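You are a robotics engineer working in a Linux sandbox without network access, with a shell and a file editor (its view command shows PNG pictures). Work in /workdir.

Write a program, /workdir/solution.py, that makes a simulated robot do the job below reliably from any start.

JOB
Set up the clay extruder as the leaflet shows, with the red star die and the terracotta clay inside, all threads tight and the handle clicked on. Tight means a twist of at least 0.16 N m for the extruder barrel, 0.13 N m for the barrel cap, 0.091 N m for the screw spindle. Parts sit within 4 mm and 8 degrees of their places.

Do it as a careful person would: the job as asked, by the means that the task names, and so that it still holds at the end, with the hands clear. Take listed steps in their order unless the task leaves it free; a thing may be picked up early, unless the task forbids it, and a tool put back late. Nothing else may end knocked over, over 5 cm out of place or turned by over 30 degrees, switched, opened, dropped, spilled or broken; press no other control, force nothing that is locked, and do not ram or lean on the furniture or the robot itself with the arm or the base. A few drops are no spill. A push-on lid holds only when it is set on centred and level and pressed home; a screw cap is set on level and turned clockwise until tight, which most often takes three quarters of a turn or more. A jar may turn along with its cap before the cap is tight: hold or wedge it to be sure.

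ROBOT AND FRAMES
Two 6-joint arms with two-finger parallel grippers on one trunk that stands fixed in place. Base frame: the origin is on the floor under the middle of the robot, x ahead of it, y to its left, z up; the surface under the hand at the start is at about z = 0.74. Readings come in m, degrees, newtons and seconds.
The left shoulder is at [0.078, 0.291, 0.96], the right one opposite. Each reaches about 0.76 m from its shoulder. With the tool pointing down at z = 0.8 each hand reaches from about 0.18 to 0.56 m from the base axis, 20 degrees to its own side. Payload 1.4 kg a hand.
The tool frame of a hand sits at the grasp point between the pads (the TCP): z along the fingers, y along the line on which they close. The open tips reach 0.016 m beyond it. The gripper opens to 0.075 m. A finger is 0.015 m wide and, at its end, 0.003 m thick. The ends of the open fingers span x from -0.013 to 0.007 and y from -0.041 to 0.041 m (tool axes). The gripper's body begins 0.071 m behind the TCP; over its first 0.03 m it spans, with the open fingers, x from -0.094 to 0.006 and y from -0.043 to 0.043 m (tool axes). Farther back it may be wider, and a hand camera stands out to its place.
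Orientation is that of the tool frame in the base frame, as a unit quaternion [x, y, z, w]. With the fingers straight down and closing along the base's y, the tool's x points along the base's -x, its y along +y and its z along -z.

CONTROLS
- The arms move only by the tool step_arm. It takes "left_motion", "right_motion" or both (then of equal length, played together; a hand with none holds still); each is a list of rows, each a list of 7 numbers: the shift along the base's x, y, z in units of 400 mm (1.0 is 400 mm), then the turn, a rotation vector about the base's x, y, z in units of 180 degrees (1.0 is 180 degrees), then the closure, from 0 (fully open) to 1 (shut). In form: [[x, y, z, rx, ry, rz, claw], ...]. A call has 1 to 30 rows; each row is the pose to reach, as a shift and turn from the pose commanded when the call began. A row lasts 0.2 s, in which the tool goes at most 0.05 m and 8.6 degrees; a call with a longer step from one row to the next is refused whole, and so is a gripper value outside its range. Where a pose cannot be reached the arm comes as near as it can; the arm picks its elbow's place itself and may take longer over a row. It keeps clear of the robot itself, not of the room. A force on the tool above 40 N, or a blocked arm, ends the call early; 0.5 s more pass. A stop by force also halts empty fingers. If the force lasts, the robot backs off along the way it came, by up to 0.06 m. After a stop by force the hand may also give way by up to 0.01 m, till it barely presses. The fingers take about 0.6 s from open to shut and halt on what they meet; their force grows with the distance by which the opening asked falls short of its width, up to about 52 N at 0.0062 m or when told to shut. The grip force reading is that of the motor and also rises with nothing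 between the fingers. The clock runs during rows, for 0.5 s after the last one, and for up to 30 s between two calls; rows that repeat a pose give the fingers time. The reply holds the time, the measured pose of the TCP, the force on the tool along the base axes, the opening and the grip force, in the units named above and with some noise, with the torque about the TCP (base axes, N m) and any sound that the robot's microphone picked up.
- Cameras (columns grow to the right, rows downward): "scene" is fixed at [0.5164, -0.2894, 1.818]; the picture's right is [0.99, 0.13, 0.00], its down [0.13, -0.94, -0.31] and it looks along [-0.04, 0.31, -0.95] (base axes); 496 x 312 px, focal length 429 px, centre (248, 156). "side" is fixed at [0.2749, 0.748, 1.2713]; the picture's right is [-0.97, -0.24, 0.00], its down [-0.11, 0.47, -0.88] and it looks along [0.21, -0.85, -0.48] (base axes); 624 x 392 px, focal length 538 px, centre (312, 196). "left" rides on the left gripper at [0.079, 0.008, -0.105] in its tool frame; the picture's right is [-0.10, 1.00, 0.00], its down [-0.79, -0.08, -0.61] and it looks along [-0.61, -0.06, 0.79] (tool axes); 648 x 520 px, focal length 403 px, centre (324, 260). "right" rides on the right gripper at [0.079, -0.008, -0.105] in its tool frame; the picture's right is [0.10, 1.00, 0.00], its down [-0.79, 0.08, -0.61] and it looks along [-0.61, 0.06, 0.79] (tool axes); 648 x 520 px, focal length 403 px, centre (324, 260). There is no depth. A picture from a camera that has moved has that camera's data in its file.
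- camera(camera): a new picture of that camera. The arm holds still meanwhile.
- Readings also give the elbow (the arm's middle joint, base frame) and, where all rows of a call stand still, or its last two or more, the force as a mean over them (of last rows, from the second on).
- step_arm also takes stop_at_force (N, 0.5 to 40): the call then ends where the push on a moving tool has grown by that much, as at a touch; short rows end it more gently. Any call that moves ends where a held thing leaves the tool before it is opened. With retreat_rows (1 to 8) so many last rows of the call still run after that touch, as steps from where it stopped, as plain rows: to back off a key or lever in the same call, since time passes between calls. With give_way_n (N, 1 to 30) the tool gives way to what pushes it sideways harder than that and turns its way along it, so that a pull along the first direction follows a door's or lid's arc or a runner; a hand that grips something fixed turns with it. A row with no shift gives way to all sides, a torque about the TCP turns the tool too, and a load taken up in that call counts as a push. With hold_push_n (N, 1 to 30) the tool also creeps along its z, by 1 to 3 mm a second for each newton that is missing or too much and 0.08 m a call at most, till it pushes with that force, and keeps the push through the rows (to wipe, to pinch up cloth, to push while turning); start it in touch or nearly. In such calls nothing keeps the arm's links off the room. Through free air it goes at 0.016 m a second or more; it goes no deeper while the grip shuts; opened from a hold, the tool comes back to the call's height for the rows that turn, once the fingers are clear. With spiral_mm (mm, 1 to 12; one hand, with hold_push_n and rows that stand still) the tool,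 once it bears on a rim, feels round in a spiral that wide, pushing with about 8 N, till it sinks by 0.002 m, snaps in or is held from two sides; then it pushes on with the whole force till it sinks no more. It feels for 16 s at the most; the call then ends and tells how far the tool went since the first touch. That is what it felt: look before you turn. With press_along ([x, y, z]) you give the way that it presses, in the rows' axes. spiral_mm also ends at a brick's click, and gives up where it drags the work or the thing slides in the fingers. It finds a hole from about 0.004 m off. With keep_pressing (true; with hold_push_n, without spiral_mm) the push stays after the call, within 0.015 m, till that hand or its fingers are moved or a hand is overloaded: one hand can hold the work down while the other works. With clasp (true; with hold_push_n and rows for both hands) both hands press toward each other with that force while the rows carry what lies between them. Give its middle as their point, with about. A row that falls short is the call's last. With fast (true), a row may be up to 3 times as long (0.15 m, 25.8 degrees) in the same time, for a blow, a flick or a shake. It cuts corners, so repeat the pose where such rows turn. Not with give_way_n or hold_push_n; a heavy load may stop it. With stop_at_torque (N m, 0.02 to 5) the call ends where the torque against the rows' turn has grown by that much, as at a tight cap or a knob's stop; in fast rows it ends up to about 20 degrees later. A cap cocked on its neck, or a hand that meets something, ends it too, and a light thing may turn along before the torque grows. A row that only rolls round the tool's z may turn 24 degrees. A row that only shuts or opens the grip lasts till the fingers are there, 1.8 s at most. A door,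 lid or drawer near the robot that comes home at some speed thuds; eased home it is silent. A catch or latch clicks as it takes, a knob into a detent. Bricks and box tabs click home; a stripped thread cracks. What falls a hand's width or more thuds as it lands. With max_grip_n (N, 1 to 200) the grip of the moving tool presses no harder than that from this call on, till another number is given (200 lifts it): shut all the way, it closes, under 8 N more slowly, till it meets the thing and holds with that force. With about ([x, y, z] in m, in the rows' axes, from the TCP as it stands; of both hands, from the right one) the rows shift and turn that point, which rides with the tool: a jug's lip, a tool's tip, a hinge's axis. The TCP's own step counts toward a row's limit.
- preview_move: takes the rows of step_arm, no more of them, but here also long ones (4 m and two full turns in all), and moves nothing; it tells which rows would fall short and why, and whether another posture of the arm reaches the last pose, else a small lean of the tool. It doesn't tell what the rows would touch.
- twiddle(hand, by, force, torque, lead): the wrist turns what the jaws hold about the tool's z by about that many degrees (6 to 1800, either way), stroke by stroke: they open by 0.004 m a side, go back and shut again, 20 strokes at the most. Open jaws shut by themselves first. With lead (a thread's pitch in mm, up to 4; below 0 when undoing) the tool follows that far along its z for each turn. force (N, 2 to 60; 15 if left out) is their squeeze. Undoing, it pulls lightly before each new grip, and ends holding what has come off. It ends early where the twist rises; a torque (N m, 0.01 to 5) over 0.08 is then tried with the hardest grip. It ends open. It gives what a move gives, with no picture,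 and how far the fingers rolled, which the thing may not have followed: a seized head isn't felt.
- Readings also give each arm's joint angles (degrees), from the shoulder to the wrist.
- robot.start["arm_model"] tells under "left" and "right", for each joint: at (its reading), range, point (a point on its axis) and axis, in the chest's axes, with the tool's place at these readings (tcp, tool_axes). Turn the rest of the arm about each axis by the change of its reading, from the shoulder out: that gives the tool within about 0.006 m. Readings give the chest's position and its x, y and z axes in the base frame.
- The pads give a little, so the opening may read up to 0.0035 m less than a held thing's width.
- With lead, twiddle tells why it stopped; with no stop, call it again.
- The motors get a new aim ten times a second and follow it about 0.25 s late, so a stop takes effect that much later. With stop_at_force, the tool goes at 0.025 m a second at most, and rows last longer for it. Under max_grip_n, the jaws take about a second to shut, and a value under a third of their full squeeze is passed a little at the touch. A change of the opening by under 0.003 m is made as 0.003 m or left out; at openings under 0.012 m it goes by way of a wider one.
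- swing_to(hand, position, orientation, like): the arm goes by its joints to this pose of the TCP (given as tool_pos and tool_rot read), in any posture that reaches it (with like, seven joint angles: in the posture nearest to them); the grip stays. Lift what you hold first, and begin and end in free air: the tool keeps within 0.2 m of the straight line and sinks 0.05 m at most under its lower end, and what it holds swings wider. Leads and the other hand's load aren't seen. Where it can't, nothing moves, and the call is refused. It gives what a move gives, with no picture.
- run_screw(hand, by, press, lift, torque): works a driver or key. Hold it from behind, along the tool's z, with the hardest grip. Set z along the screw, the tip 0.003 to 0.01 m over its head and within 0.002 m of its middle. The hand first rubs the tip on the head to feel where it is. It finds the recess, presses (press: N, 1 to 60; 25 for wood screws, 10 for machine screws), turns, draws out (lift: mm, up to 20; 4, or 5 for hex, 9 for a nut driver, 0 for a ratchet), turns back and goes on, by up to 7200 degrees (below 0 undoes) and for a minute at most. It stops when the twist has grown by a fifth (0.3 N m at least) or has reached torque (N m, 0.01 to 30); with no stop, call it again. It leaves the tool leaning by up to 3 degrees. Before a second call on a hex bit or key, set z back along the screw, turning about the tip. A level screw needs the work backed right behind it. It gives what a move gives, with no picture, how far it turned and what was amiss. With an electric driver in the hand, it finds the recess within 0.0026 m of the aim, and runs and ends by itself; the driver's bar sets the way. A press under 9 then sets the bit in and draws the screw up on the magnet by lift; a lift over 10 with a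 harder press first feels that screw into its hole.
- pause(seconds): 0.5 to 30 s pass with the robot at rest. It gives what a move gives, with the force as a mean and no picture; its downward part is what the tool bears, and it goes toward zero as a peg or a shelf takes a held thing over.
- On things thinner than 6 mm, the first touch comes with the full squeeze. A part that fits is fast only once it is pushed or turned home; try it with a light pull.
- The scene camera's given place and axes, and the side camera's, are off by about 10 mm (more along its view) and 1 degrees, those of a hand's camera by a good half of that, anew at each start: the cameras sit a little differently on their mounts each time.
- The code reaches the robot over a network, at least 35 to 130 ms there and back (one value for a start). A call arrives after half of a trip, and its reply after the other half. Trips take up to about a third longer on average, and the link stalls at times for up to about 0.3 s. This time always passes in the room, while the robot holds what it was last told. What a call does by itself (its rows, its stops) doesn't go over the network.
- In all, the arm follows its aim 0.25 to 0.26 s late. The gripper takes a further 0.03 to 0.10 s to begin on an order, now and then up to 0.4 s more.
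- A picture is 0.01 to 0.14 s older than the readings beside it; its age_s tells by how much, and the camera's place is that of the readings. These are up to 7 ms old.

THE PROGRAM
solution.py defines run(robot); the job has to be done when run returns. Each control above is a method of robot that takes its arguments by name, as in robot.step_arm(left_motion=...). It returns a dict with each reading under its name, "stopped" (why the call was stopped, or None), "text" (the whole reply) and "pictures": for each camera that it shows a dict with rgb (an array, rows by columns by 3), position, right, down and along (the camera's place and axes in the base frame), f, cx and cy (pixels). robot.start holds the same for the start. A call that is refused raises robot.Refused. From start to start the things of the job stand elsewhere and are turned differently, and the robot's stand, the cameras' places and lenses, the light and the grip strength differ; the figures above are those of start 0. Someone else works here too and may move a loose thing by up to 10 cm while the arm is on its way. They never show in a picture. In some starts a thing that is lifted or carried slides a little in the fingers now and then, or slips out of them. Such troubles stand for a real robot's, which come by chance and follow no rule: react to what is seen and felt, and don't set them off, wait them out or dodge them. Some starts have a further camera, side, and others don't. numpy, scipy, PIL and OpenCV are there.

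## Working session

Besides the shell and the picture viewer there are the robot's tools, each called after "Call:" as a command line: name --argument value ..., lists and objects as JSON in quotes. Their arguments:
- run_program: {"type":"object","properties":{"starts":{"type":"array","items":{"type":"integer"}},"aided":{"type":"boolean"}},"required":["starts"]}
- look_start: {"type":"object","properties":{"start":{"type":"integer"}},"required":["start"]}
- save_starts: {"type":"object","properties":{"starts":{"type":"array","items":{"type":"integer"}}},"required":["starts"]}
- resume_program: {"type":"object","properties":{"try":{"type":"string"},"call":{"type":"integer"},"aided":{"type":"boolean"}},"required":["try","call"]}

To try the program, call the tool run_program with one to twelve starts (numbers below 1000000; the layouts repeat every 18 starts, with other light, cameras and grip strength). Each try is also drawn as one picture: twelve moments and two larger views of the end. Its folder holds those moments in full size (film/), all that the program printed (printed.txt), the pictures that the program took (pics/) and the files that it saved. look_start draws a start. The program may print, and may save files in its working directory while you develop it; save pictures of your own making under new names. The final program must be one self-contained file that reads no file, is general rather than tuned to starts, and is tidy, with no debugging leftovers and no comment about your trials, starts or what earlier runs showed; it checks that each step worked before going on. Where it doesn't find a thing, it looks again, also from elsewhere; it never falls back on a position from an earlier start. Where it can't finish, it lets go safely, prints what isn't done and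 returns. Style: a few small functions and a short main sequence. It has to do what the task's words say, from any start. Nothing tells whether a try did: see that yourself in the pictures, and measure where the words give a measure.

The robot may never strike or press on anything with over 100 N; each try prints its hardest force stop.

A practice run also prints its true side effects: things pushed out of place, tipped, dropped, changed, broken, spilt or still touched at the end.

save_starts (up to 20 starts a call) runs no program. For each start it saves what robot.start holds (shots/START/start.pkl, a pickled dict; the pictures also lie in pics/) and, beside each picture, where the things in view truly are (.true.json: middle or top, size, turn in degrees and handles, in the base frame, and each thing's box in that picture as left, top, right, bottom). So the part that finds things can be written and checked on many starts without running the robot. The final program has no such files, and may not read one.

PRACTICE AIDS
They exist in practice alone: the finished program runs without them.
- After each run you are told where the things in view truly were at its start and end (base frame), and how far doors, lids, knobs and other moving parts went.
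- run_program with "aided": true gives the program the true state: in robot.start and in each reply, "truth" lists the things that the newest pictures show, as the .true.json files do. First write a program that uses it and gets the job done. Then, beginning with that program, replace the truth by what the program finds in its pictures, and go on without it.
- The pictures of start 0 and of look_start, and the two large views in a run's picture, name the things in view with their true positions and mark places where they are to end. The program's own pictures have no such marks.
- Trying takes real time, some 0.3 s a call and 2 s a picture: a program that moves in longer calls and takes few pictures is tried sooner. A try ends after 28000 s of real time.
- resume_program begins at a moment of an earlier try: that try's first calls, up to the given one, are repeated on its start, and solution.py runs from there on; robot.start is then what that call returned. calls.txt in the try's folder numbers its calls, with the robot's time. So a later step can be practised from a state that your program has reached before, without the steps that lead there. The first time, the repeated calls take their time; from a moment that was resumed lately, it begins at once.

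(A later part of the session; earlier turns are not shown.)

```bash
cd /workdir; sed -n 165,188p src/b_arm.py; cat src/d_cal.py src/e_parts.py src/f_room.py src/g_plan.py
```

```text
        self.aim, self.stopped = self.joints, False
        with contextlib.suppress(self.robot.Refused):
            self.take(self.robot.swing_to(hand=self.side, position=self.reply[self.side + "_tool_pos"],
                                          orientation=self.reply[self.side + "_tool_rot"],
                                          like=self.reply[self.side + "_joint angles"]))

    def straight(self, *poses, pace=30.0):
        return [self.joints_for(pose) for a, b in zip((self.pose,) + poses, poses) for pose in line(a, b, pace)]

    def play(self, way, **options):
        if not self.follow(way, **options):
            raise Setback(self.hindrance() or f"the {self.side} arm fell short")

    def move(self, *poses, pace=30.0, **options):
        self.play(self.straight(*poses, pace=pace), **options)

    def slopes(self, point, q=None):
        """How a degree at each joint shifts and turns the tool's point; one column for each joint."""
        q = self.joints if q is None else q
        here = self.tool_at(q) @ frame(*point)
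        return np.transpose([change(here, self.tool_at(q + step) @ frame(*point)) for step in np.eye(6)])

    def give(self, q):
        """By how far each joint is aimed past its place for each newton of downward push."""
# ---------------------------------------------------------------- calibration

STAND = [box((-50, -65, 1.6), (55, 65, 15.7), 0.7), box((-28.1, -32.1, 45.6), (30, 32.1, 51.9)),
         disc(16.75, 51.9, 65.9, 0.7), box((-18, 26, 15.7), (27, 32, 45.6)), box((-18, -32, 15.7), (27, -26, 45.6))]


def fit_mount(view):
    """Finds how the hand camera sits on its gripper from the outline of the open fingers."""
    arm = view.arm

    def arrange(x):
        arm.mount = arm.drawn_mount @ frame(*x)
        view.locate()
    guesses = []
    for depth in range(-21, 22, 3):
        arrange([0, 0, depth])
        merit, shift = view.slide(view.own_fingers, [view.own_fingers.pose], 54)
        guesses.append((merit, [*(-shift / view.focus * (135 - depth)), depth, 0, 0, 0]))
    return track([(view, view.own_fingers)], arrange, [5, 5, 6, 0.3, 0.3, 0.4], max(guesses)[1])[0] > 0.75


def fit_camera(view, stand, reach):
    """Corrects the view's pose by the outline of the stand; gives the share of the outline that fits."""
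    start, results = view.pose, []
    for depth, turn in itertools.product((0, -12, 12), (0, -4, 4)):
        view.pose = stand.pose @ frame(rz=turn) @ inv(stand.pose) @ start @ frame(z=depth)
        results.append((view.turn_onto(stand, reach), view.pose))
    view.pose = max(results, key=lambda result: result[0])[1]
    return track([(view, stand)], nudging((stand.pose, view)), [8, 8, 8, 2, 2, 2], reaches=(6, 4, 3, 2, 1.5, 1, 1))[0]


def spread_out(candidates, count):
    """That many of the joint postures, as unlike each other as can be, in an order with short ways."""
    chosen = candidates[:1]
    while len(chosen) < min(count, len(candidates)):
        chosen.append(max(candidates, key=lambda q: min(norm(q - other) for other in chosen)))
    order = [chosen.pop(0)]
    while chosen:
        order.append(chosen.pop(int(np.argmin([norm(q - order[-1]) for q in chosen]))))
    return order


def views_round(arm, target):
    """Pictures of the target from several sides."""
    postures = []
    for distance in (300, 240, 380, 450, 520):
        poses = [arm.eye_on(target, arm.bearing(target) + yaw, pitch, distance)
                 for yaw in (0, -25, 25, -50, 50) for pitch in (10, -8, 25, 38)]
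        if distance < 400 or len(postures) < 10:
            postures += [arm.joints_for(pose) for pose in poses if pose[2, 3] > TABLE + 135 and arm.slack(pose) > 8]
    for q in spread_out(postures, 9):
        arm.play([q])
        yield arm.look()


def calibrate(arm, stand, views, stand_spread):
    """Fits the arm's zeros, link errors and camera mount, and the stand's place, to pictures of the stand."""
    mount, place, sights = arm.mount, stand.pose, []
    spread = np.r_[[0.6] * 3, [2.5] * 3, 12, 8, 4, [2] * 15, [0.7] * 3, [0.3] * 3, stand_spread]

    def misses(x):
        arm.zero, arm.errors, arm.mount = x[:6], x[6:24].reshape(6, 3), frame(*x[24:30]) @ mount
        stand.pose = place @ frame(x[30], x[31], rz=x[32])
        return np.ravel([change(stand.pose, arm.tool_at(q) @ arm.mount @ sight) / np.repeat([0.6, 0.14], 3)
                         for q, sight in sights])
    x, error = np.zeros(len(spread)), 0
    for view in itertools.chain(best_views(views, stand, 2), views_round(arm, stand.middle)):
        view.locate()
        share = fit_camera(view, stand, 30 if sights else 80)
        LOG(arm.side, 'stand view', round(share, 2))
        if share > 0.66:
            sights.append((view.joints, inv(view.pose) @ stand.pose))
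            x = solve(misses, solve(misses, x, spread, 100, 1), spread, 3, 1)
            error = np.median(abs(misses(x)))
    LOG(arm.side, 'calibrated', len(sights), round(error, 2), arm.zero, stand.pose[:3, 3], round(heading(stand.pose), 1))
    arm.calibrated = len(sights) > 3 and error < 3
    if not arm.calibrated:
        arm.zero, arm.errors = np.zeros(6), np.zeros((6, 3))
        raise Setback(f"the {arm.side} arm could not be calibrated")


# ---------------------------------------------------------------- parts

# Tints: the ranges of coolness, warmth and lightness, as measured against the table.
RED, TERRACOTTA = ((-3, -0.6), (-0.3, 0.12), (-3, 3)), ((-1.15, -0.65), (0.25, 0.8), (-3, 3))
YELLOW, BLACK = ((-0.7, -0.2), (0.45, 3), (-3, 3)), ((-0.45, -0.1), (-0.35, 0.05), (-3, -0.3))
STEEL, CREAM = ((-0.4, 0), (-0.3, 0.05), (-3, 3)), ((-0.4, -0.15), (-0.2, 0.05), (-0.2, 3))

Hold = collections.namedtuple("Hold", "x z width twist")   # twist: by how much a squeeze there can turn the part
Thread = collections.namedtuple("Thread", "lead pitch hold twist")   # pitch, hold: of the grasp; twist: tight, in N m


class Part(Body):
    """A part. Its frame has the origin in the middle of its lower end, and z upward as it is built in.

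    tilts: the ways it can lie on the table. holds: where it can be gripped, the first for building.
    pinch: the point of the tool that goes there. force: of the grip. entry, landing, seat: how high over
    the table its lower end is when it meets the rim, when it has gone in, and when it is home.
    """

    def __init__(self, name, solids, tint, tilts, holds, pinch, force, heights, thread=None):
        super().__init__(solids, tint=tint)
        self.name, self.holds, self.pinch, self.force, self.thread = name, holds, np.array(pinch, float), force, thread
        self.entry, self.landing, self.seat = heights
        self.travel, self.opening = (self.landing - 5, self.entry + 25), holds[0].width + 22
        corners = np.vstack([solid.corners for solid in solids])
        self.height, self.radius = corners[:, 2].max(), norm(corners[:, :2], axis=1).max()
        self.round = np.ptp(corners[:, 0]) < 1.2 * np.ptp(corners[:, 1])
        self.rests = [self.grounded(frame(ry=tilt) @ frame(z=-self.height / 2)) for tilt in tilts]
        self.points = filling(solids)
        self.state, self.holder, self.held, self.width, self.origin = "loose", None, None, holds[0].width, None
        self.pitch, self.yaw, self.level = 0.0, 0.0, self.landing

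    def grounded(self, pose):
        """The pose, raised or lowered so that the part touches the table."""
        return raised(pose, TABLE - min(apply(pose, solid.corners)[:, 2].min() for solid in self.solids))

    def turned(self, pose, yaw):
        """The pose, turned about the vertical through the part's middle."""
        middle = apply(pose, (0, 0, self.height / 2))
        return frame(*middle, rz=yaw) @ frame(*-middle) @ pose

    def turnings(self, pose, step):
        """The pose turned in all the ways that differ, step degrees apart."""
        half = 180 if self.round else 90
        return [pose] if self.round and abs(pose[2, 2]) > 0.7 else [self.turned(pose, yaw) for yaw in range(-half, half, step)]

    def lyings(self, spot, step):
        """The poses in which it can lie at that spot of the table."""
        return [pose for rest in self.rests for pose in self.turnings(frame(*spot) @ rest, step)]

    def grasp(self, pitch, hold=None):
        """The tool's pose in the part's frame when it grips there."""
        hold = hold or self.holds[0]
        return frame(hold.x, 0, hold.z) @ pointing(0, pitch) @ frame(*-self.pinch)


def filling(solids, step=4.0):
    """Points that fill the solids."""
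    found = []
    for solid in solids:
        low, high = solid.corners.min(0), solid.corners.max(0)
        axes = [np.linspace(a + 0.5, b - 0.5, math.ceil((b - a) / step) + 1) for a, b in zip(low, high)]
        grid = np.stack(np.meshgrid(*axes), -1).reshape(-1, 3)
        found.append(grid[(grid @ solid.planes[:, :3].T + solid.planes[:, 3]).max(1) < 1])
    return np.vstack(found)


def kit():
    """The parts in the leaflet's order."""
    return [
        Part("die", [disc(12.8, 0, 13, 0.6)], RED, [0], [Hold(0, 9.5, 25.6, 0)], (2, 0, 12), 20, (66, 61.7, 61.7)),
        Part("barrel", [disc(21.3, 0, 22.3), disc(15, 22.3, 95, 1.4)], STEEL, [95],
             [Hold(0, z, 30, 35) for z in (56, 78)], (0, 0, 6), 45, (66, 62.5, 56.7), Thread(2, 45, Hold(0, 70, 30, 0), 0.16)),
        Part("clay", [disc(10, 0, 49.5, 1.5)], TERRACOTTA, [0], [Hold(0, 39, 20, 20)], (1, 0, 10), 5, (152, 130, 75)),
        Part("piston", [disc(10.7, 0, 22, 1.2)], YELLOW, [0], [Hold(0, 17.5, 21.4, 0)], (2, 0, 12), 20, (152, 143, 125)),
        Part("cap", [disc(19.4, 0, 22)], BLACK, [0], [Hold(0, 12, 38.8, 0)], (1, 0, 9), 45, (152, 148, 142),
             Thread(2, 45, None, 0.13)),
        Part("spindle", [disc(3.8, 0, 51.5, 1.8), disc(13.2, 51.5, 67, 1), disc(4, 67, 79, 1.8)], STEEL, [90],
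             [Hold(0, 59, 26, 20), Hold(0, 33, 7.6, 50), Hold(0, 15, 7.6, 50)], (0, 0, 9), 45, (164, 160.3, 148.4),
             Thread(3, 55, None, 0.091)),
        Part("handle", [disc(11.5, 0, 12), box((-42, -11, 12), (42, 11, 24), 2.3)], YELLOW, [0],
             [Hold(x, 17, 22, 50) for x in (0, -22)], (1, 0, 10), 45, (227.4, 218, 216)),
    ]
# ---------------------------------------------------------------- clearance and ways

def finger_balls(gap):
    """Rows of (x, y, z, radius) that cover the fingers, in the tool frame."""
    balls = []
    for z, thick in ((13, 3), (7, 4), (0, 5.5), (-9, 7), (-20, 11), (-35, 19), (-52, 28)):
        radius = thick / 2 + 0.5
        for x in np.linspace(7 - radius, 0.88 * z - 19 + radius, 3 if z > 5 else 5):
            balls += [(x, side * (gap + thick) / 2, z, radius) for side in (1, -1)]
    return np.array(balls)


BODY_BALLS = np.array([(x, y, -84, 15) for x in (-8, -32, -56, -80) for y in (-36, -12, 12, 36)]
                      + [(-44, 0, z, 33) for z in (-115, -140, -170, -200)]
                      + [(x, 0, -115, 9) for x in (0, 15, 30, 45, 60)] + [(82, y, -110, 17) for y in (-8, 8)])


def placed(pose, balls):
    return np.c_[apply(pose, balls[:, :3]), balls[:, 3]]


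def hand_balls(pose, gap):
    return placed(pose, np.vstack([finger_balls(gap), BODY_BALLS]))


def arm_balls(arm, q):
    """Balls along the arm from the shoulder to the wrist, and over the motor that stands out there."""
    poses = links(arm.sign, q + arm.zero, arm.errors)
    joints = [pose[:3, 3] for pose in poses[1:5]] + [apply(poses[3], (WRIST, 0, 55))]
    return np.vstack([np.c_[np.linspace(a, b, 8), [45] * 8] for a, b in zip(joints, joints[1:])])


def whole_arm(arm, pose):
    return np.vstack([hand_balls(pose, arm.gap), arm_balls(arm, arm.joints_for(pose))])


def skin(balls):
    """Points on the surface of the balls."""
    return np.vstack([balls[:, :3] + balls[:, 3:] * side for side in np.vstack([np.eye(3), -np.eye(3)])])


class Room:
    """What stands in the way, as points."""

    def __init__(self, clouds):
        self.tree = cKDTree(np.vstack(clouds))

    def clearance(self, balls, enough=40.0):
        gaps = self.tree.query(balls[:, :3], distance_upper_bound=enough + balls[:, 3].max())[0] - balls[:, 3]
        return min(gaps.min(), enough)


def travel(arm, goal, room, load=None, gap=None):
    """Takes the tool, and the part it holds, to the goal by the shortest way that keeps clear."""
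    cargo = np.zeros((0, 4)) if load is None else np.c_[apply(load.held, load.points[::5]), [3] * len(load.points[::5])]
    carried = np.vstack([finger_balls(gap or arm.gap), BODY_BALLS, cargo])

    def clearance(q):
        pose = arm.tool_at(q)
        balls = np.vstack([placed(pose, carried), arm_balls(arm, q)])
        return min(room.clearance(balls), (balls[:, 2] - balls[:, 3]).min() - TABLE, 2 * arm.off_trunk(pose) + 20)

    def detours(pose):
        back = frame(rz=arm.bearing(pose[:3, 3]))[:3, 0]
        stops = [frame(*(-pull * back + (0, 0, lift))) @ pose
                 for lift, pull in ((50, 0), (50, 70), (110, 30), (100, 130), (180, 90))]
        return [()] + [(arm.joints_for(stop),) for stop in stops if arm.slack(stop) > 1]
    end = arm.joints_for(goal)
    if arm.slack(goal) < -1:
        raise Setback(f"the {arm.side} arm cannot reach that far")
    routes = [(*out, *middle, *into, end) for out in detours(arm.pose) for into in detours(goal)
              for middle in ((), (arm.home,))]
    routes.sort(key=lambda route: norm(np.diff([arm.joints, *route], axis=0), axis=1).sum() + 5 * len(route))
    wanted = min(25, clearance(arm.joints) - 2, clearance(end) - 2)
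    legs = {}

    def leg(a, b):
        key = (*a, *b)
        if key not in legs:
            legs[key] = min(clearance(q) for q in np.linspace(a, b, 3 + int(norm(b - a) / 3)))
        return legs[key]
    best = max(routes, key=lambda route: min(wanted, *(leg(a, b) for a, b in zip((arm.joints,) + route, route)))) \
        if leg(arm.joints, end) < wanted else (end,)
    arm.play(best, gap=gap)


# ---------------------------------------------------------------- choosing grasps

PITCHES = sorted({*range(-135, 136, 15), *range(25, 56, 5), -130, -55, -50, -40, 130, 140})
RISE = 45.0   # a part is approached from this far above

Grasp = collections.namedtuple("Grasp", "mark pitch hold gap pose")   # pose: of the part, once it is squeezed
NO_GRASP = Grasp(0, 0, None, 0, None)


def rating(arm, pose, gap, room):
    """How good a tool pose at the table is: above 0 it can be used, and 1 is ample."""
    marks = [(arm.slack(pose) - 1) / 10]
    if min(marks) > 0:
        balls = hand_balls(pose, gap)
        low = balls[:, 2] - balls[:, 3] - TABLE
        marks += [(low.min() - 2) * 5, (low[-len(BODY_BALLS):].min() - 4) / 12]
    if min(marks) > 0:
        marks += [(min(room.clearance(balls + (0, 0, up, 0)) for up in (0, 15, 30)) - 2) / 12]
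    if min(marks) > 0:
        marks += [(room.clearance(arm_balls(arm, arm.joints_for(pose))) - 5) / 20, (arm.slack(raised(pose, RISE)) - 1) / 10]
    return min(1.0, *marks)


def grips(part):
    """The (pitch, hold) pairs at which the fingers close on nothing but the hold."""
    own = Room([part.points])
    return [(pitch, hold) for hold in part.holds for pitch in PITCHES
            if own.clearance(hand_balls(part.grasp(pitch, hold), hold.width + 6)) > 1]


def grasps(arm, part, pose, room, choices, plain=False):
    """The best grasp for each (pitch, hold) of the part at that pose; plain leaves out the slanted ones."""
    free = part.round and abs(pose[2, 2]) > 0.7
    spins = range(0, 360, 30 if plain else 10) if free else (0, 180) if plain or not part.round else range(0, 360, 15)
    own, best = Room([apply(pose, part.points)]), {}
    for (pitch, hold), twist in itertools.product(choices, (0,) if free or plain else (0, -20, 20, -35, 35, -50, 50)):
        gap = min(OPEN, (hold.width + 20 * abs(math.sin(math.radians(twist)))) / math.cos(math.radians(twist)) + 17)
        hand = part.grasp(pitch, hold)
        for spin in spins if abs(twist) <= hold.twist else ():
            spun = pose @ frame(rz=spin)
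            if (spun @ hand)[2, 2] > -0.55:
                continue
            middle = apply(spun, (hold.x, 0, hold.z))
            turned = frame(*middle, rz=twist) @ frame(*-middle) @ spun
            tool = turned @ hand
            askew = abs((heading(tool) - arm.bearing(middle) + 180) % 360 - 180)
            worth = (1 - abs(twist) / 70) * (1 - abs(tool[2, 1])) * (1 - askew / 2000) * (1 if hold is part.holds[0] else 0.7)
            so_far = best.get((pitch, hold), NO_GRASP).mark
            mark = worth > so_far and worth * rating(arm, tool, gap, room)
            if mark > so_far and twist:
                swing = room.clearance(np.c_[apply(turned, part.points[::5]), [2] * len(part.points[::5])])
                mark *= min(1, max(swing / 8, 0.3), own.clearance(hand_balls(tool, gap)) / 5)
            if mark > so_far:
                best[pitch, hold] = Grasp(mark, pitch, hold, gap, turned)
    return best


def turning_range(arm, axis, grasp, heights, span=110):
    """The least and the greatest yaw, at most span apart, at which a grasp reaches these heights on the axis."""
    ahead = round(arm.bearing(axis))
    yaws = [yaw for yaw in range(ahead - 55, ahead + 56, 5)
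            if all(arm.slack(frame(*axis + (0, 0, z), rz=yaw) @ grasp) > 5 for z in heights)]
    if not yaws:
        return None
    spare = max(yaws[-1] - yaws[0] - span, 0) / 2
    return yaws[0] + spare, yaws[-1] - spare


def building_grips(cell, part):
    """The (pitch, hold) pairs with which the left hand can build the part in, and how well each suits that."""
    suits, room = {}, cell.room(without=part)
    for pitch, hold in grips(part):
        hand = part.grasp(pitch, hold)
        yaws = hold is part.holds[0] and 25 <= pitch <= 90 and turning_range(cell.left, cell.axis, hand, part.travel)
        if yaws:
            tool = cell.on_axis(part.landing, np.mean(yaws)) @ hand
            body = placed(tool, BODY_BALLS)
            clear = min(room.clearance(body), (body[:, 2] - body[:, 3]).min() - TABLE)
            ample = min(1, np.ptp(yaws) / (80 if part.thread else 30), clear / 12, cell.left.slack(tool) / 11)
            suits[pitch, hold] = ample - pitch / 2000 - max(pitch - 60, 0) / 250
    return {grip: suit for grip, suit in suits.items() if suit > 0}


def building_grasp(cell, part, pose, room, suits, plain=False):
    options = grasps(cell.left, part, pose, room, suits, plain).items()
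    return max([grasp._replace(mark=grasp.mark * suits[grip]) for grip, grasp in options], key=lambda grasp: grasp.mark,
               default=NO_GRASP)


def staging(cell, part, room, suits):
    """How to lay the part where the left hand can take it well: (mark, arm, grasp, new pose)."""
    takes = {arm: grasps(arm, part, part.pose, room, grips(part)) for arm in (cell.left, cell.right)}
    spots = [(x, y) for x in range(320, 541, 40) for y in range(-120, 441, 40)]
    reach = max(part.radius, part.height / 2)
    spare = {spot: room.clearance(np.array([[*spot, TABLE + 10, reach]]), 60) for spot in spots}
    spots.sort(key=lambda spot: norm(np.subtract(spot, (370, part.middle[1] / 2 + 30))) / 6 - spare[spot])
    ideal = max((grasp.mark for take in takes.values() for grasp in take.values()), default=0)
    best = (0, None, None, None)
    for spot in [spot for spot in spots if spare[spot] > 20][:14]:
        for pose in part.lyings(spot, 30) if best[0] < 0.85 * ideal else ():
            then = building_grasp(cell, part, pose, room, suits, True).mark
            for arm, take in takes.items():
                choices = [grip for grip in take if take[grip].mark * then > best[0] / 0.95]
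                for grip, put in grasps(arm, part, pose, room, choices, True).items():
                    mark = take[grip].mark * min(put.mark / (1 if put.hold is part.holds[0] else 0.7), then)
                    if mark > best[0]:
                        best = (mark, arm, take[grip], put.pose)
    return best
```

```bash
cd /workdir; cat src/h_cell.py src/i_finding.py src/j_handling.py
```

```text
# ---------------------------------------------------------------- the work cell

class Cell:
    """The arms, the stand with what is built on it, the loose parts and the things to keep clear of."""

    def __init__(self, robot):
        self.robot, self.left, self.right = robot, Arm(robot, "left"), Arm(robot, "right")
        self.tower, self.parts = Body(STAND), kit()
        self.clutter, self.top = np.zeros((0, 3)), 65.9

    @property
    def axis(self):
        return self.tower.pose[:3, 3]

    def on_axis(self, height, yaw=0.0):
        return frame(*self.axis + (0, 0, height), rz=yaw)

    def other(self, arm):
        return self.right if arm is self.left else self.left

    def room(self, arm=None, without=None):
        """Everything on the table but one part and, if an arm is named, the other arm."""
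        others = [part for part in self.parts if part is not without]
        clouds = [apply(part.pose, part.points) for part in others if part.pose is not None]
        clouds += [apply(self.on_axis(part.level, part.yaw), part.points) for part in others if part.state == "offered"]
        if arm:
            clouds.append(skin(whole_arm(self.other(arm), self.other(arm).pose)))
        return Room([self.clutter, apply(self.tower.pose, filling(STAND, 6)), *clouds])

    def swallows(self, part):
        """Whether the part sinks out of sight in the tower."""
        return part.seat + part.height < self.top

    def add(self, part):
        """Counts the part as built in."""
        part.pose, part.state = self.on_axis(part.seat, part.yaw), "built"
        self.tower.solids += [Solid(apply(inv(self.tower.pose) @ part.pose, solid.corners)) for solid in part.solids]
        self.top = max(self.top, part.seat + part.height)


# ---------------------------------------------------------------- finding things on the table

CELL = 4.0
SPOTS = np.stack(np.meshgrid(np.arange(272, 860, CELL), np.arange(-420, 600, CELL), indexing="ij"), -1)
KIT_SPREAD = 480.0   # the parts are sought this far round the stand


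def overlook(arm, sides):
    """Pictures of the near and the far part of the table from above these places along y."""
    views = []
    for y, k in itertools.product(sides, range(3)):
        pose = frame(270 + 35 * k, y, 980 + 35 * k) @ pointing(arm.bearing((300, y)) / 2, 14 * k - 3)
        arm.play([arm.joints_for(pose)], gap=OPEN)
        views.append(arm.look())
    return views


def overhead(view, image, height):
    """The image laid onto the level plane at that height over the table; 0 outside the picture."""
    pixels = view.pixels(np.dstack([SPOTS, np.full(SPOTS.shape[:2], TABLE + height)]))
    return sample(image, pixels) * view.shows(pixels)


def likely_spots(views, tint, known, radius, height):
    """The places on the table where the views show most of that tint in a patch of about that radius."""
    seen, like, covered = np.sum([[overhead(view, image * mask, height) for image in (1, view.likeness(tint), view.off_green)]
                                  for view in views for mask in [view.clear_of(known, 5)]], 0)
    brush = cv2.getStructuringElement(cv2.MORPH_ELLIPSE, (int(3 * radius / CELL) | 1,) * 2)
    broad = cv2.morphologyEx(covered / (seen + 0.2), cv2.MORPH_OPEN, brush)
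    patch = cv2.GaussianBlur(np.maximum(like / (seen + 0.2) - broad, 0), (0, 0), 0.6 * radius / CELL)
    peaks = (patch == cv2.dilate(patch, brush)) & (patch > 0.04)
    for body in known[:1]:
        peaks &= norm(SPOTS - body.middle[:2], axis=2) < KIT_SPREAD
    return SPOTS[peaks][np.argsort(-patch[peaks])[:5]]


def find_stand(views):
    """The pose of the stand, as well as uncalibrated views tell it."""
    stand, fits = Body(STAND, tint=CREAM), []
    for spot in likely_spots(views, CREAM, [], 60, 25):
        stand.pose = frame(*spot, TABLE)
        for view in best_views(views, stand, 2):
            merit = view.shift_onto(stand, [frame(*spot, TABLE, rz=yaw) for yaw in range(-60, 61, 6)], 40)
            fits.append((merit, stand.pose))
    LOG('stand', [(round(m, 2), p[:2, 3].round(), round(heading(p))) for m, p in sorted(fits, key=lambda f: -f[0])[:4]])
    merit, pose = max(fits, key=lambda fit: fit[0], default=(0, None))
    if merit < 0.45:
        raise Setback("the stand is not to be seen")
    return pose


def confirm(view, part, poses, reach, search=View.shift_onto):
    """Fits the part, which lies on the table near one of these poses, to the view; gives how well, up to 1."""
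    search(view, part, poses, reach)
    share = track([(view, part)], nudging((frame(*part.middle), part)), [4, 4, 1.6, 0, 0, 6], reaches=(5, 3.5, 2.5, 1.5, 1))[0]
    merit = view.slide(part, [part.pose], 4)[0]
    LOG('confirm', getattr(part, 'name', 'tower'), round(float(merit), 2), round(share, 2), part.middle.round())
    return (merit + share) / 2


def find_part(views, part, known):
    """The pose of a loose part on the table, or None."""
    fits = []
    for spot in likely_spots(views, part.tint, known, max(part.radius, part.height / 4), part.rests[0][2, 3] - TABLE + 8):
        part.pose = frame(*spot) @ part.rests[0]
        seen = [(confirm(view, part, part.lyings(spot, 12), 10 + part.height / 3), part.pose) for view in best_views(views, part, 3)]
        if seen:
            fits.append((sum(merit for merit, _ in seen) / (len(seen) + 0.3), max(seen, key=lambda fit: fit[0])[1]))
    merit, pose = max(fits, key=lambda fit: fit[0], default=(0, None))
    LOG('find', part.name, [(round(float(m), 2), *p[:2, 3].round().astype(int).tolist()) for m, p in sorted(fits, key=lambda f: -f[0])])
    return pose if merit > 0.34 else None


def find_clutter(views, known):
    """Points that fill whatever else stands on the table; what is broad is taken to be tall."""
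    masks = [view.clear_of(known, 8) for view in views]
    greens = [cv2.erode(np.float32(cv2.medianBlur(view.off_green, 5) < 0.6), np.ones((7, 7))) for view in views]
    filled, layers = True, []
    for height in (10, 18, 26, 34, 42):
        seen = sum(overhead(view, mask, height) for view, mask in zip(views, masks))
        through = sum(overhead(view, green, height) for view, green in zip(views, greens))
        filled = filled & (cv2.medianBlur(np.uint8((seen > 1.5) & (through < 0.5)), 3) > 0)
        layers.append((height, filled))
    broad = cv2.morphologyEx(np.uint8(filled), cv2.MORPH_OPEN, np.ones((17, 17))) > 0
    layers += [(2, layers[0][1])] + [(height, broad) for height in range(60, 300, 25)]
    return np.vstack([np.insert(SPOTS[layer], 2, TABLE + height, 1) for height, layer in layers])


def learn_arm(cell, arm, views):
    """Calibrates the arm on the stand. The left arm comes first and fixes the stand's place."""
    if not any(map(fit_mount, [View(cell.robot.start["pictures"][arm.side], arm), *views])):
        raise Setback(f"the {arm.side} camera does not show the fingers")
    for view in views:
        view.locate()
    first = arm is cell.left
    stand = Body(STAND, find_stand(views) if first else cell.tower.pose, CREAM)
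    calibrate(arm, stand, views, [40, 40, 8] if first else [0.01] * 3)
    cell.tower.pose = stand.pose
    for view in views:
        view.locate()


def survey(cell, aside):
    """Finds the stand, the loose parts and the clutter, looking from that far aside of the usual places."""
    views, tower = [], cell.tower
    for arm, sides in ((cell.left, (430, 130)), (cell.right, (-130,))):
        own = overlook(arm, np.add(sides, aside))
        if not arm.calibrated:
            learn_arm(cell, arm, own)
        arm.play([arm.home])
        views += own
    found = find_stand(views)
    if norm(change(tower.pose, found)) > 15:
        tower.pose = found
        for view in best_views(views, tower, 1):
            confirm(view, tower, [found], 12)
    known = [tower]
    for view in views:
        view.screens.append(tower)
    for part in sorted(cell.parts, key=lambda part: -len(part.points)):
        part.pose = cell.on_axis(part.seat, part.yaw) if part.state == "built" else find_part(views, part, known)
        known += [part] * (part.pose is not None)
    cell.clutter = find_clutter(views, known)
    SAVE(cell, f'survey{REC.n}')


# ---------------------------------------------------------------- taking and laying down

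def park(cell, arm):
    if norm(arm.joints - arm.home) > 8:
        travel(arm, arm.tool_at(arm.home), cell.room(arm))


def find_in_hand(part, view):
    """Fits the held part to the picture, wherever between the fingers it has slid; False if that fails."""
    arm = part.holder
    if arm.gap < part.width - 6:
        raise Setback(f"the {part.name} is not in the hand")
    pivot = arm.pose @ frame(*part.pinch)
    guesses = [pivot @ frame(ry=turn) @ inv(pivot) @ arm.pose @ part.held @ frame(z=-slide)
               for slide, turn in [(0, 0), (6, 0), (-6, 0), (0, 10), (0, -10), (11, 0), (0, 22), (0, -22)]]
    seen = best_fit(view, part, guesses, pivot, [2.5, 0.7, 2.5, 1, 5, 1]) > 0.4
    part.pose = part.pose if seen else guesses[0]
    part.held = inv(arm.pose) @ part.pose
    return seen


def find_below(arm, part):
    """Looks at the part on the table from close by, going by its colour and by its edges."""
    view, poses = arm.look(), part.turnings(part.grounded(part.pose), 7)
    fits = [(confirm(view, part, poses, 28, search), part.pose) for search in (View.shift_onto, View.lay_onto)]
    merit, part.pose = max(fits, key=lambda fit: fit[0])
    if merit < 0.42:
        raise Setback(f"the {part.name} is not where it was")
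    TLOG(None, part)


def pick(cell, arm, part, grasp):
    """Takes the part and lifts it; False if it lies too far from where the grasp was planned."""
    LOG('PICK', part.name, arm.side, round(grasp.mark, 2), grasp.pitch, grasp.hold, round(grasp.gap), 't', arm.reply['t'])
    park(cell, cell.other(arm))
    planned, hand = part.pose, part.grasp(grasp.pitch, grasp.hold)
    travel(arm, raised(grasp.pose @ hand, RISE), cell.room(arm), gap=grasp.gap)
    find_below(arm, part)
    goal = part.pose @ inv(planned) @ grasp.pose @ hand
    LOG('  pregrasp', change(planned, part.pose).round(1))
    if norm(change(grasp.pose @ hand, goal)) > 12 or arm.slack(goal) < 0:
        return False
    arm.move(raised(goal, 14))
    arm.settle(raised(goal, 12), part.pinch, 2.5, tries=2)
    arm.move(goal)
    arm.settle(goal, part.pinch, 1.5, tries=4)
    LOG('  miss', change(goal, arm.pose).round(1))
    arm.grip(0, part.force)
    LOG('  gap', round(arm.gap, 1))
    if abs(arm.gap - grasp.hold.width + 1.5) > 4:
        raise Setback(f"the fingers missed the {part.name}")
    part.state, part.holder, part.width, part.origin = "loose", arm, grasp.hold.width, goal
    part.held = frame(*(inv(arm.pose) @ goal)[:3, 3] * [1, 0, 1]) @ inv(hand)
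    arm.move(raised(goal, RISE))
    find_in_hand(part, arm.look())
    TLOG(cell, part)
    return True


def let_go(arm, part):
    """Opens the fingers and draws them back."""
    arm.grip(part.opening)
    part.holder = None
    arm.back_off(35, 20)


def lay_down(cell, part, pose):
    arm = part.holder
    travel(arm, raised(pose @ inv(part.held), RISE), cell.room(arm, part), part)
    find_in_hand(part, arm.look())
    goal = pose @ inv(part.held)
    arm.move(raised(goal, 10))
    arm.move(raised(goal, -1), free=False, pace=6)
    arm.play([arm.joints], free=False, push=1.5)
    LOG('  laid', change(goal, arm.pose).round(1), arm.reply[arm.side + '_force'])
    arm.grip(part.width + 17)
    part.pose, part.holder, part.state = pose, None, "loose"
    arm.move(raised(arm.pose, RISE))


def fetch(cell, part):
    """Gets the part into the left hand, held fit for building, and gives the pitch; may lay it elsewhere first."""
    suits, room = building_grips(cell, part), cell.room(without=part)
    for moves in range(6):
        grasp = building_grasp(cell, part, part.pose, room, suits)
        if grasp.mark < 0.5 - 0.15 * moves or not grasp.mark:
            mark, arm, take, pose = staging(cell, part, room, suits)
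            if mark > 1.5 * grasp.mark:
                if pick(cell, arm, part, take):
                    lay_down(cell, part, pose)
                    find_below(arm, part)
                continue
        if not grasp.mark:
            break
        if pick(cell, cell.left, part, grasp):
            return grasp.pitch
    raise Setback(f"there is no way to take the {part.name}")
```

```bash
cd /workdir; cat src/k_building.py src/l_main.py src/x_dev.py e5.py m8.py
```

```text
# ---------------------------------------------------------------- building

PUSH = 8.0   # N; bearing down keeps the loose stand from turning along


def watch(cell, poses, unlike=None):
    """Takes the right camera to where it sees the tower from the side, clear of these left tool poses.

    With unlike, a view, it goes where it sees the tower at a good angle to that view.
    """
    left, right, target = cell.left, cell.right, cell.axis + (0, 0, 0.8 * cell.top + 25)
    busy = Room([skin(whole_arm(left, pose)) for pose in poses])
    room, options = cell.room(right), []
    for yaw, pitch, distance in itertools.product(range(-15, 61, 15), range(0, 51, 10), (300, 350, 400, 450, 520)):
        pose = right.eye_on(target, right.bearing(target) + yaw, pitch, distance)
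        if right.slack(pose) > 5 and pose[2, 3] > TABLE + 90 and room.clearance(hand_balls(pose, right.gap)) > 25:
            sight = target - apply(pose, right.mount[:3, 3])
            apart = math.degrees(math.atan2(sight[1], sight[0])) - left.bearing(target)
            clear = busy.clearance(whole_arm(right, pose), 85)
            mark = clear / 10 - abs(apart - 85) / 20 - abs(pitch - 10) / 8 - distance / 100
            if unlike:
                before = target - unlike.pose[:3, 3]
                mark += 22 * min(norm(sight / distance - before / norm(before)), 0.7)
            options += [(mark, pose)] * bool(clear > 22)
    if not options:
        raise Setback("the right camera cannot get a view of the stand")
    LOG('  post', len(options), max(options, key=lambda option: option[0])[1][:3, 3].round())
    travel(right, max(options, key=lambda option: option[0])[1], room)


def tower_views(cell, part):
    """Pictures from the left hand and from the side; from two sides, if the left hand's misses the tower."""
    views, post = [cell.left.look(), cell.right.look()], cell.right.pose
    views[0].screens += [part, cell.tower]
    if part.holder and len(views[0].outline(cell.tower)[0]) < 40:
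        watch(cell, [cell.left.pose], views[1])
        views.append(cell.right.look())
        travel(cell.right, post, cell.room(cell.right))
    for side in views[1:]:
        side.screens.append(Fingers(cell.left.pose, cell.left.gap))
        side.turn_onto(cell.tower, 24)
        side.screens += [part, cell.tower]
    return views


def likely_shifts(cell, part, own, *sides):
    """The likeliest shifts of the tower against the left hand, going by the edges in all the views."""
    shifts, grain = np.mgrid[-14:15:2, -14:15:2, -10:11:2].reshape(3, -1).T, own.grain(3.5)
    merit = own.with_grain(grain, cell.tower, shifts) - (shifts**2).sum(1) / 1500
    if part.holder:
        merit += sum(side.with_grain(side.grain(1.5), part, -shifts) for side in sides)
    elif not cell.swallows(part):
        merit += own.with_grain(grain, part, shifts)
    for _ in range(4):
        shift = shifts[merit.argmax()]
        merit[norm(shifts - shift, axis=1) < 5] = -9
        yield shift


def fit_tower(cell, part, views, spread):
    """Fits the part and the tower to the views; gives the shares of the part's outline that fit."""
    tower, sides, before, fits = cell.tower, views[1:], cell.tower.pose, []
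    arrange = nudging((cell.left.pose @ frame(*part.pinch) if part.holder else part.pose, part),
                      *[(cell.on_axis(cell.top), side) for side in sides],
                      (cell.on_axis(0), tower, *sides, *[part] * (not part.holder)))
    spread = [*spread, *[3, 3, 3, 0.4, 0.4, 0.4] * len(sides), 3, 3, 4, 0, 0, 1]
    pairs = [(view, part) for view in views] + [(view, tower) for view in views if len(view.outline(tower)[0]) > 15]
    for shift in [(0, 0, 0), *likely_shifts(cell, part, *views)]:
        shares = track(pairs, arrange, spread, [0] * (len(spread) - 6) + [*shift, 0, 0, 0], (6, 4, 3, 2, 1.5, 1))
        fits.append((sum(shares) - norm(change(before, tower.pose)) / 60, shares, part.pose, tower.pose))
        if min(shares) > 0.78:
            break
    _, shares, part.pose, tower.pose = max(fits, key=lambda fit: fit[0])
    LOG('  fit tower', [round(float(fit[0]), 2) for fit in fits], change(before, tower.pose)[:3].round(1))
    LOG('both', np.round(shares, 2), 'part', np.r_[change(tower.pose, part.pose)[:3], part.pose[:2, 2] * 57.3].round(1), 'tower', cell.axis.round(1))
    TLOG(cell, part)
    if max(shares[-len(sides):]) < 0.45:
        tower.pose = before
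        raise Setback("the stand is not where it was")
    return shares[:len(views)]


def gauge(cell, part):
    """Measures how the held part and the tower stand to each other."""
    part.pose = cell.left.pose @ part.held
    views = tower_views(cell, part)
    if track([(views[0], part)], lambda x: None, [1], reaches=(1.5,))[0] < 0.45 and not find_in_hand(part, views[0]):
        raise Setback(f"the {part.name} is not to be made out in the hand")
    fit_tower(cell, part, views, [1.5, 0.7, 1.5, 1, 3, 1])
    part.held = inv(cell.left.pose) @ part.pose


def measure(cell, part):
    """Whether the released part is seen upright on the tower; if so, its level is noted."""
    part.pose = cell.on_axis(part.level, part.yaw)
    shares = fit_tower(cell, part, tower_views(cell, part), [1, 1, 2, 1.5, 1.5, 0 if part.round else 6])
    offset = change(cell.on_axis(0, part.yaw), part.pose)
    lowest = part.landing - 5 if cell.swallows(part) else part.seat - 4
    seen = max(shares) > 0.6 and norm(offset[:2]) < 3 and norm(offset[3:5]) < 6 and offset[2] > lowest
    if seen:
        part.level, part.yaw = offset[2], part.yaw + offset[5]
    return bool(seen)


def over(cell, part, height, yaw):
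    """The tool pose, at that yaw, that holds the part upright on the tower's axis."""
    return cell.on_axis(height, yaw - heading(inv(part.held))) @ inv(part.held)


def held_height(cell, part):
    return (cell.left.pose @ part.held)[2, 3] - cell.axis[2]


def gone_in(cell, part):
    return part.state == "offered" and held_height(cell, part) < (part.entry + part.landing) / 2 + 0.5


def set_on(cell, part, yaws):
    """Brings the held part over the tower, centres it and lowers it until it has gone in."""
    left, yaw = cell.left, yaws[1]
    travel(left, over(cell, part, part.entry + 22, yaw), cell.room(left, part), part)
    part.pose, part.state = left.pose @ part.held, "offered"
    watch(cell, [over(cell, part, part.entry, turn) for turn in yaws])
    gauge(cell, part)
    for _ in range(4):
        left.move(over(cell, part, part.entry + 8, yaw))
        gauge(cell, part)
        left.settle(over(cell, part, part.entry, yaw), part.held[:3, 3], 1, 6)
        LOG('  settled', REL(cell, part))
        left.sink(held_height(cell, part) - max(part.landing - 2, part.entry - 7), free=False)
        LOG('  sunk', REL(cell, part), left.reply['left_force'])
        left.move(over(cell, part, part.landing, yaw), pace=4, free=False, push=2)
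        LOG('  landed', REL(cell, part), left.reply['left_force'])
        gauge(cell, part)
        if gone_in(cell, part):
            return
    raise Setback(f"the {part.name} does not go in")


def arc(cell, hand, height, start, end):
    """The joint angles that take a grasp round the tower's axis."""
    yaws = np.linspace(start, end, 2 + int(abs(end - start) / 7.5))[1:]
    return [cell.left.joints_for(cell.on_axis(height, yaw) @ hand) for yaw in yaws]


def start_thread(cell, part, yaws):
    """Gives the held part its first turn, so that it stands by itself."""
    hand = inv(cell.on_axis(0)) @ over(cell, part, 0, 0)
    cell.left.play(arc(cell, hand, held_height(cell, part), *yaws[::-1]), free=False, push=3)
    LOG('first', REL(cell, part), cell.left.reply['left_force'], cell.left.reply['left_moment'])


def stroke(cell, part, hand, yaws, idle):
    """Takes a new grip and turns the part clockwise, in short steps once it resists; True if it is tight.

    idle gathers the moments that the joints' friction shows while the thread runs freely.
    """
    left, height, (low, yaw) = cell.left, part.level, yaws
    left.play(arc(cell, hand, height, heading(left.pose), yaw), gap=part.opening)
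    left.settle(cell.on_axis(height, yaw) @ hand, part.pinch, 2, tries=3)
    SLOG(cell, part, '  back', hand, height)
    step, gap, surplus = 4, 0, 0
    while yaw > low + 2 and surplus < 0.35:
        start, yaw = yaw, max(yaw - step, low)
        left.play(arc(cell, hand, height, start, yaw), free=False, gap=gap, push=PUSH, max_grip_n=200)
        SLOG(cell, part, '  probe', hand, height)
        moment, gap = left.reply["left_moment"][2], None
        idle += [moment] * (moment < 0.25)
        twist = moment - np.median(idle)
        surplus += max(twist - part.thread.twist, 0)
        step = 3 if twist > 0.06 else 16 if height < part.seat + 2.2 else 48
    LOG('stroke', round(surplus, 2), round(np.median(idle), 2))
    left.grip(part.opening)
    return surplus >= 0.35


def put_on(cell, part):
    """Fetches the part and leaves it on the tower."""
    part.pitch = fetch(cell, part)
    yaws = turning_range(cell.left, cell.axis, part.grasp(part.pitch), part.travel, 70 if part.thread else 0)
    part.yaw, part.level, cell.left.snaps = yaws[1], part.landing, 0
    SAVE(cell, part.name + '_held')
    set_on(cell, part, yaws)
    if part.thread:
        start_thread(cell, part, yaws)
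    let_go(cell.left, part)


def working_grasp(cell, part):
    """The grasp with which the part is made fast on the tower, and the yaws between which it is turned."""
    if not part.thread:
        return part.grasp(part.pitch), [part.yaw] * 2
    hand = part.grasp(part.thread.pitch, part.thread.hold)
    return hand, turning_range(cell.left, cell.axis, hand, (part.seat, part.landing), 100)


def inspect(cell, part):
    """Takes both cameras to the tower; True if the part is on it or, for clay and piston, has sunk into it."""
    hand, yaws = working_grasp(cell, part)
    poses = [cell.on_axis(part.landing, yaw) @ hand for yaw in yaws]
    travel(cell.left, raised(poses[1] @ frame(z=-35), 20), cell.room(cell.left), gap=part.opening)
    watch(cell, poses)
    return measure(cell, part) != cell.swallows(part)


def screw_down(cell, part):
    """Turns the part that stands on the tower until it is tight and home."""
    left, idle = cell.left, [0.15]
    hand, yaws = working_grasp(cell, part)
    left.move(cell.on_axis(part.level, yaws[1]) @ hand)
    for count in range(1, 40):
        if stroke(cell, part, hand, yaws, idle):
            let_go(left, part)
            if not measure(cell, part) or part.level > part.seat + 2:
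                raise Setback(f"the {part.name} binds before it is home")
            return
        part.level = max(part.seat, part.level - np.ptp(yaws) / 360 * part.thread.lead)
        if count % 4 == 0:
            measure(cell, part)
    raise Setback(f"the {part.name} does not get tight")


def click_on(cell, part):
    """Presses the part that rests on the tower down, ever harder, until it is heard to snap."""
    left, hand = cell.left, part.grasp(part.pitch)
    if not left.snaps:
        left.move(cell.on_axis(part.level, part.yaw) @ hand)
        left.settle(cell.on_axis(part.level, part.yaw) @ hand, part.pinch, 1.5, tries=4)
        left.grip(0)
        for push in range(8, 37, 4):
            left.play([left.joints_for(cell.on_axis(part.seat, part.yaw) @ hand)], free=False, push=push)
            SLOG(cell, part, f'  press {push}', hand, part.seat)
            if left.snaps:
                break
        let_go(left, part)
    if not (left.snaps and measure(cell, part)):
        raise Setback(f"the {part.name} is not clicked on")


def build_in(cell, part):
    """Builds the part in. One that was offered to the tower before is first looked for there."""
    lying, sinks = part.pose, cell.swallows(part)
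    if not (part.state == "offered" and (lying is None or not sinks) and inspect(cell, part)):
        if lying is None:
            raise Setback(f"the {part.name} is not to be seen")
        part.pose = lying
        put_on(cell, part)
        if not inspect(cell, part):
            raise Setback(f"the {part.name} is not in its place")
    if part.thread:
        screw_down(cell, part)
    elif part.name == "handle":
        click_on(cell, part)
    if not sinks and part.level > part.seat + 2.5:
        raise Setback(f"the {part.name} is not home")
    cell.add(part)
    SAVE(cell, part.name)


# ---------------------------------------------------------------- the job

def withdraw(cell):
    """Empties the hands and parks the arms. A held part that has not gone in is laid back where it was taken."""
    for part in cell.parts:
        arm = part.holder
        if arm and not gone_in(cell, part):
            arm.back_off(0, 30)
            if arm.gap > part.width - 6:
                lay_down(cell, part, part.grounded(part.origin @ part.held))
        part.holder = None
    for arm in (cell.right, cell.left):
        if arm.gap < OPEN - 3:
            arm.grip(min(OPEN, arm.gap + 17))
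            arm.back_off(25, 25)
        if cell.tower.pose is None:
            arm.play([arm.home])
        else:
            park(cell, arm)


def build_with_retries(cell, part):
    """Builds the part in. After a setback it looks at the whole table again, each time from other places."""
    for attempt in range(8):
        try:
            if attempt or cell.tower.pose is None:
                withdraw(cell)
                survey(cell, (0, -60, 60)[attempt % 3])
            build_in(cell, part)
            return True
        except (Setback, cell.robot.Refused) as trouble:
            print("Setback:", trouble)
            LOG('SETBACK', trouble)
    return False


def finish(cell):
    for _ in range(3):
        try:
            return withdraw(cell)
        except (Setback, cell.robot.Refused) as trouble:
            print("Setback:", trouble)
            LOG('SETBACK', trouble)


def job(robot):
    cell = Cell(robot)
    done = all(build_with_retries(cell, part) for part in cell.parts)
    finish(cell)
    undone = [part.name for part in cell.parts if part.state != "built"]
    print("The extruder is set up." if done else "Not built in: " + ", ".join(undone))


# dev harness
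import pickle, traceback, time
np.set_printoptions(precision=2, suppress=True, linewidth=200)
LINES = []
def LOG(*a):
    LINES.append(f"[{REC.n if REC else 0}] " + ' '.join(str(x) for x in a))
    if LOUD: print(LINES[-1])
REC = None; LOUD = False
class Rec:
    def __init__(s, robot):
        s.r = robot; s.start = robot.start; s.Refused = robot.Refused; s.log = [('start', {}, s.strip(robot.start))]; s.n = 0
        s.truth = {t['name']: t for t in robot.start.get('truth') or []}
    def strip(s, r):
        r = dict(r)
        if r.get('pictures'): r['pictures'] = {k: dict({a: b for a, b in p.items() if a != 'rgb'}, **({'png': p['png'] if 'png' in p else cv2.imencode('.png', p['rgb'])[1]} if RESUME else {})) for k, p in r['pictures'].items()}
        return r
    def __getattr__(s, name):
        def call(**k):
            s.n += 1
            t0 = time.time()
            try: r = getattr(s.r, name)(**k); r['real'] = (t0, time.time())
            except s.Refused as e:
                s.log.append((name, k, dict(refused=str(e)))); raise
            s.log.append((name, k, s.strip(r))); s.truth.update({t['name']: t for t in r.get('truth') or []}); return r
        return call
RESUME = None
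class Hybrid:
    """replays an earlier try's replies up to a call, then goes on live"""
    def __init__(s, robot, name, until):
        import glob
        s.r, s.until, s.i, s.Refused = robot, until, 0, robot.Refused
        s.d = sorted(glob.glob(f'/workdir/runs/{name}*'))[-1]; s.log = pickle.load(open(s.d + '/log.pkl', 'rb')); s.start = s.get(0)
    def get(s, i):
        r = dict(s.log[i][2])
        if 'refused' in r: raise s.Refused(r['refused'])
        if r.get('pictures'): r['pictures'] = {c: dict(p, rgb=cv2.imdecode(p['png'], 1)) if 'png' in p else old_picture(s.d, s.log, i, c) for c, p in r['pictures'].items()}
        return r
    def __getattr__(s, name):
        def call(**k):
            s.i += 1
            if s.i > s.until: return getattr(s.r, name)(**k)
            assert s.log[s.i][0] == name, f'diverged at {s.i}'
            return s.get(s.i)
        return call
def old_picture(d, log, i, cam):
    import glob, os
    num = lambda f: int(os.path.basename(f).split('_')[0])
    f = f'{d}/pics/000_{cam}.png' if i == 0 else sorted((f for f in glob.glob(d + '/pics/*.png') if num(f) > 0), key=num)[sum(1 for l in log[1:i] if l[2].get('pictures'))]
    return dict(log[i][2]['pictures'][cam], rgb=cv2.imread(f)[..., ::-1].copy())
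def run(robot):
    global REC
    if RESUME and type(robot).__name__ != 'Replay': robot = Hybrid(robot, *RESUME)
    REC = Rec(robot)
    try: main(REC)
    except Exception: print(traceback.format_exc()[-700:]); LOG(traceback.format_exc())
    finally:
        if type(robot).__name__ != 'Replay':
            pickle.dump(REC.log, open('log.pkl', 'wb')); open('lines.txt', 'w').write('\n'.join(LINES) + '\n')
def TRUTH(name):
    return REC.truth.get(name)
NAMES=dict(die='star die',barrel='extruder barrel',clay='terracotta clay roll',piston='brass piston',cap='barrel cap',spindle='screw spindle',handle='tee handle')
def centre(name): return np.array(TRUTH(name)['centre'])*1000
def true_pose(part):
    t=TRUTH(NAMES[part.name])
    tilt={'barrel':frame(ry=95),'spindle':frame(ry=-90)}.get(part.name,np.eye(4)) if t['tilt']>45 else np.eye(4)
    return frame(*centre(t['name']))@frame(rz=t['yaw'])@tilt@frame(z=-part.height/2)
def TLOG(cell,part):
    t=TRUTH(NAMES[part.name]); st=TRUTH('extruder stand')
    if not t or not st: return
    d=centre(t['name'])-centre('extruder stand')+(2.5,0,33-part.height/2)
    if norm(d[:2])<30: LOG('   TRUTH',part.name,d.round(1),t['yaw'],t['tilt'],'stand',centre('extruder stand')[:2],st['yaw'])
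    else: LOG('   TRUTH',part.name,centre(t['name']),t['yaw'],t['tilt'],'model',part.middle.round(1))
def REL(cell,part):
    p=cell.left.pose@part.held; return np.r_[change(cell.tower.pose,p)[:3],p[:2,2]*57.3,heading(cell.left.pose)].round(1)
def SLOG(cell,part,tag,g,z):
    L=cell.left; r=L.reply; h=heading(L.pose); t=TRUTH(NAMES[part.name]); st=TRUTH('extruder stand')
    LOG(tag,'t',r['t'],round(h,1),change(cell.on_axis(z,h)@g,L.pose)[:3].round(1),'gap',round(L.gap,1),'F',r['left_force'],'Mz',r['left_moment'][2],'STOP'*bool(r['stopped']),*(('z',round(t['centre'][2]*1000-740-part.height/2,1),t['yaw'],t['tilt'],'stand',centre('extruder stand')[:2],st['yaw']) if t and st else ()))
def SAVE(cell,tag):
    S=dict(arms=[{k:v for k,v in a.__dict__.items() if k not in('robot',)} for a in (cell.left,cell.right)],parts=[(p.pose,p.held,p.state,p.origin,p.holder and p.holder.side) for p in cell.parts],more=[(p.width,p.pitch,p.yaw,p.level) for p in cell.parts],tower=cell.tower.pose,clutter=cell.clutter,truth=REC.truth,n=REC.n)
    if type(REC.r).__name__!='Replay': pickle.dump(S,open(f'ck_{tag}.pkl','wb'))
    LOG('CHECKPOINT',tag,REC.n,'t',max(a.reply['t'] for a in (cell.left,cell.right)))
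def restore(robot,f):
    S=pickle.load(open(f,'rb')) if isinstance(f,str) else f; cell=Cell.__new__(Cell); cell.robot=robot; arms=[]
    for d in S['arms']:
        a=Arm.__new__(Arm); a.green=np.float32([.3,.2,4.4]); a.__dict__.update(d); a.robot=robot; arms.append(a)
    cell.left,cell.right=arms; cell.tower=Body(STAND,S['tower']); cell.parts=kit(); cell.top=65.9; cell.clutter=S.get('clutter',np.zeros((0,3)))
    for p,(p.width,p.pitch,p.yaw,*z) in zip(cell.parts,S.get('more',())): p.level=z[0] if z else p.level
    for p,(p.pose,p.held,p.state,p.origin,side) in zip(cell.parts,S['parts']):
        p.holder=side and getattr(cell,side)
        if p.state=='built': cell.add(p)
    REC.truth=dict(S['truth'],**REC.truth)
    return cell
main=job
```

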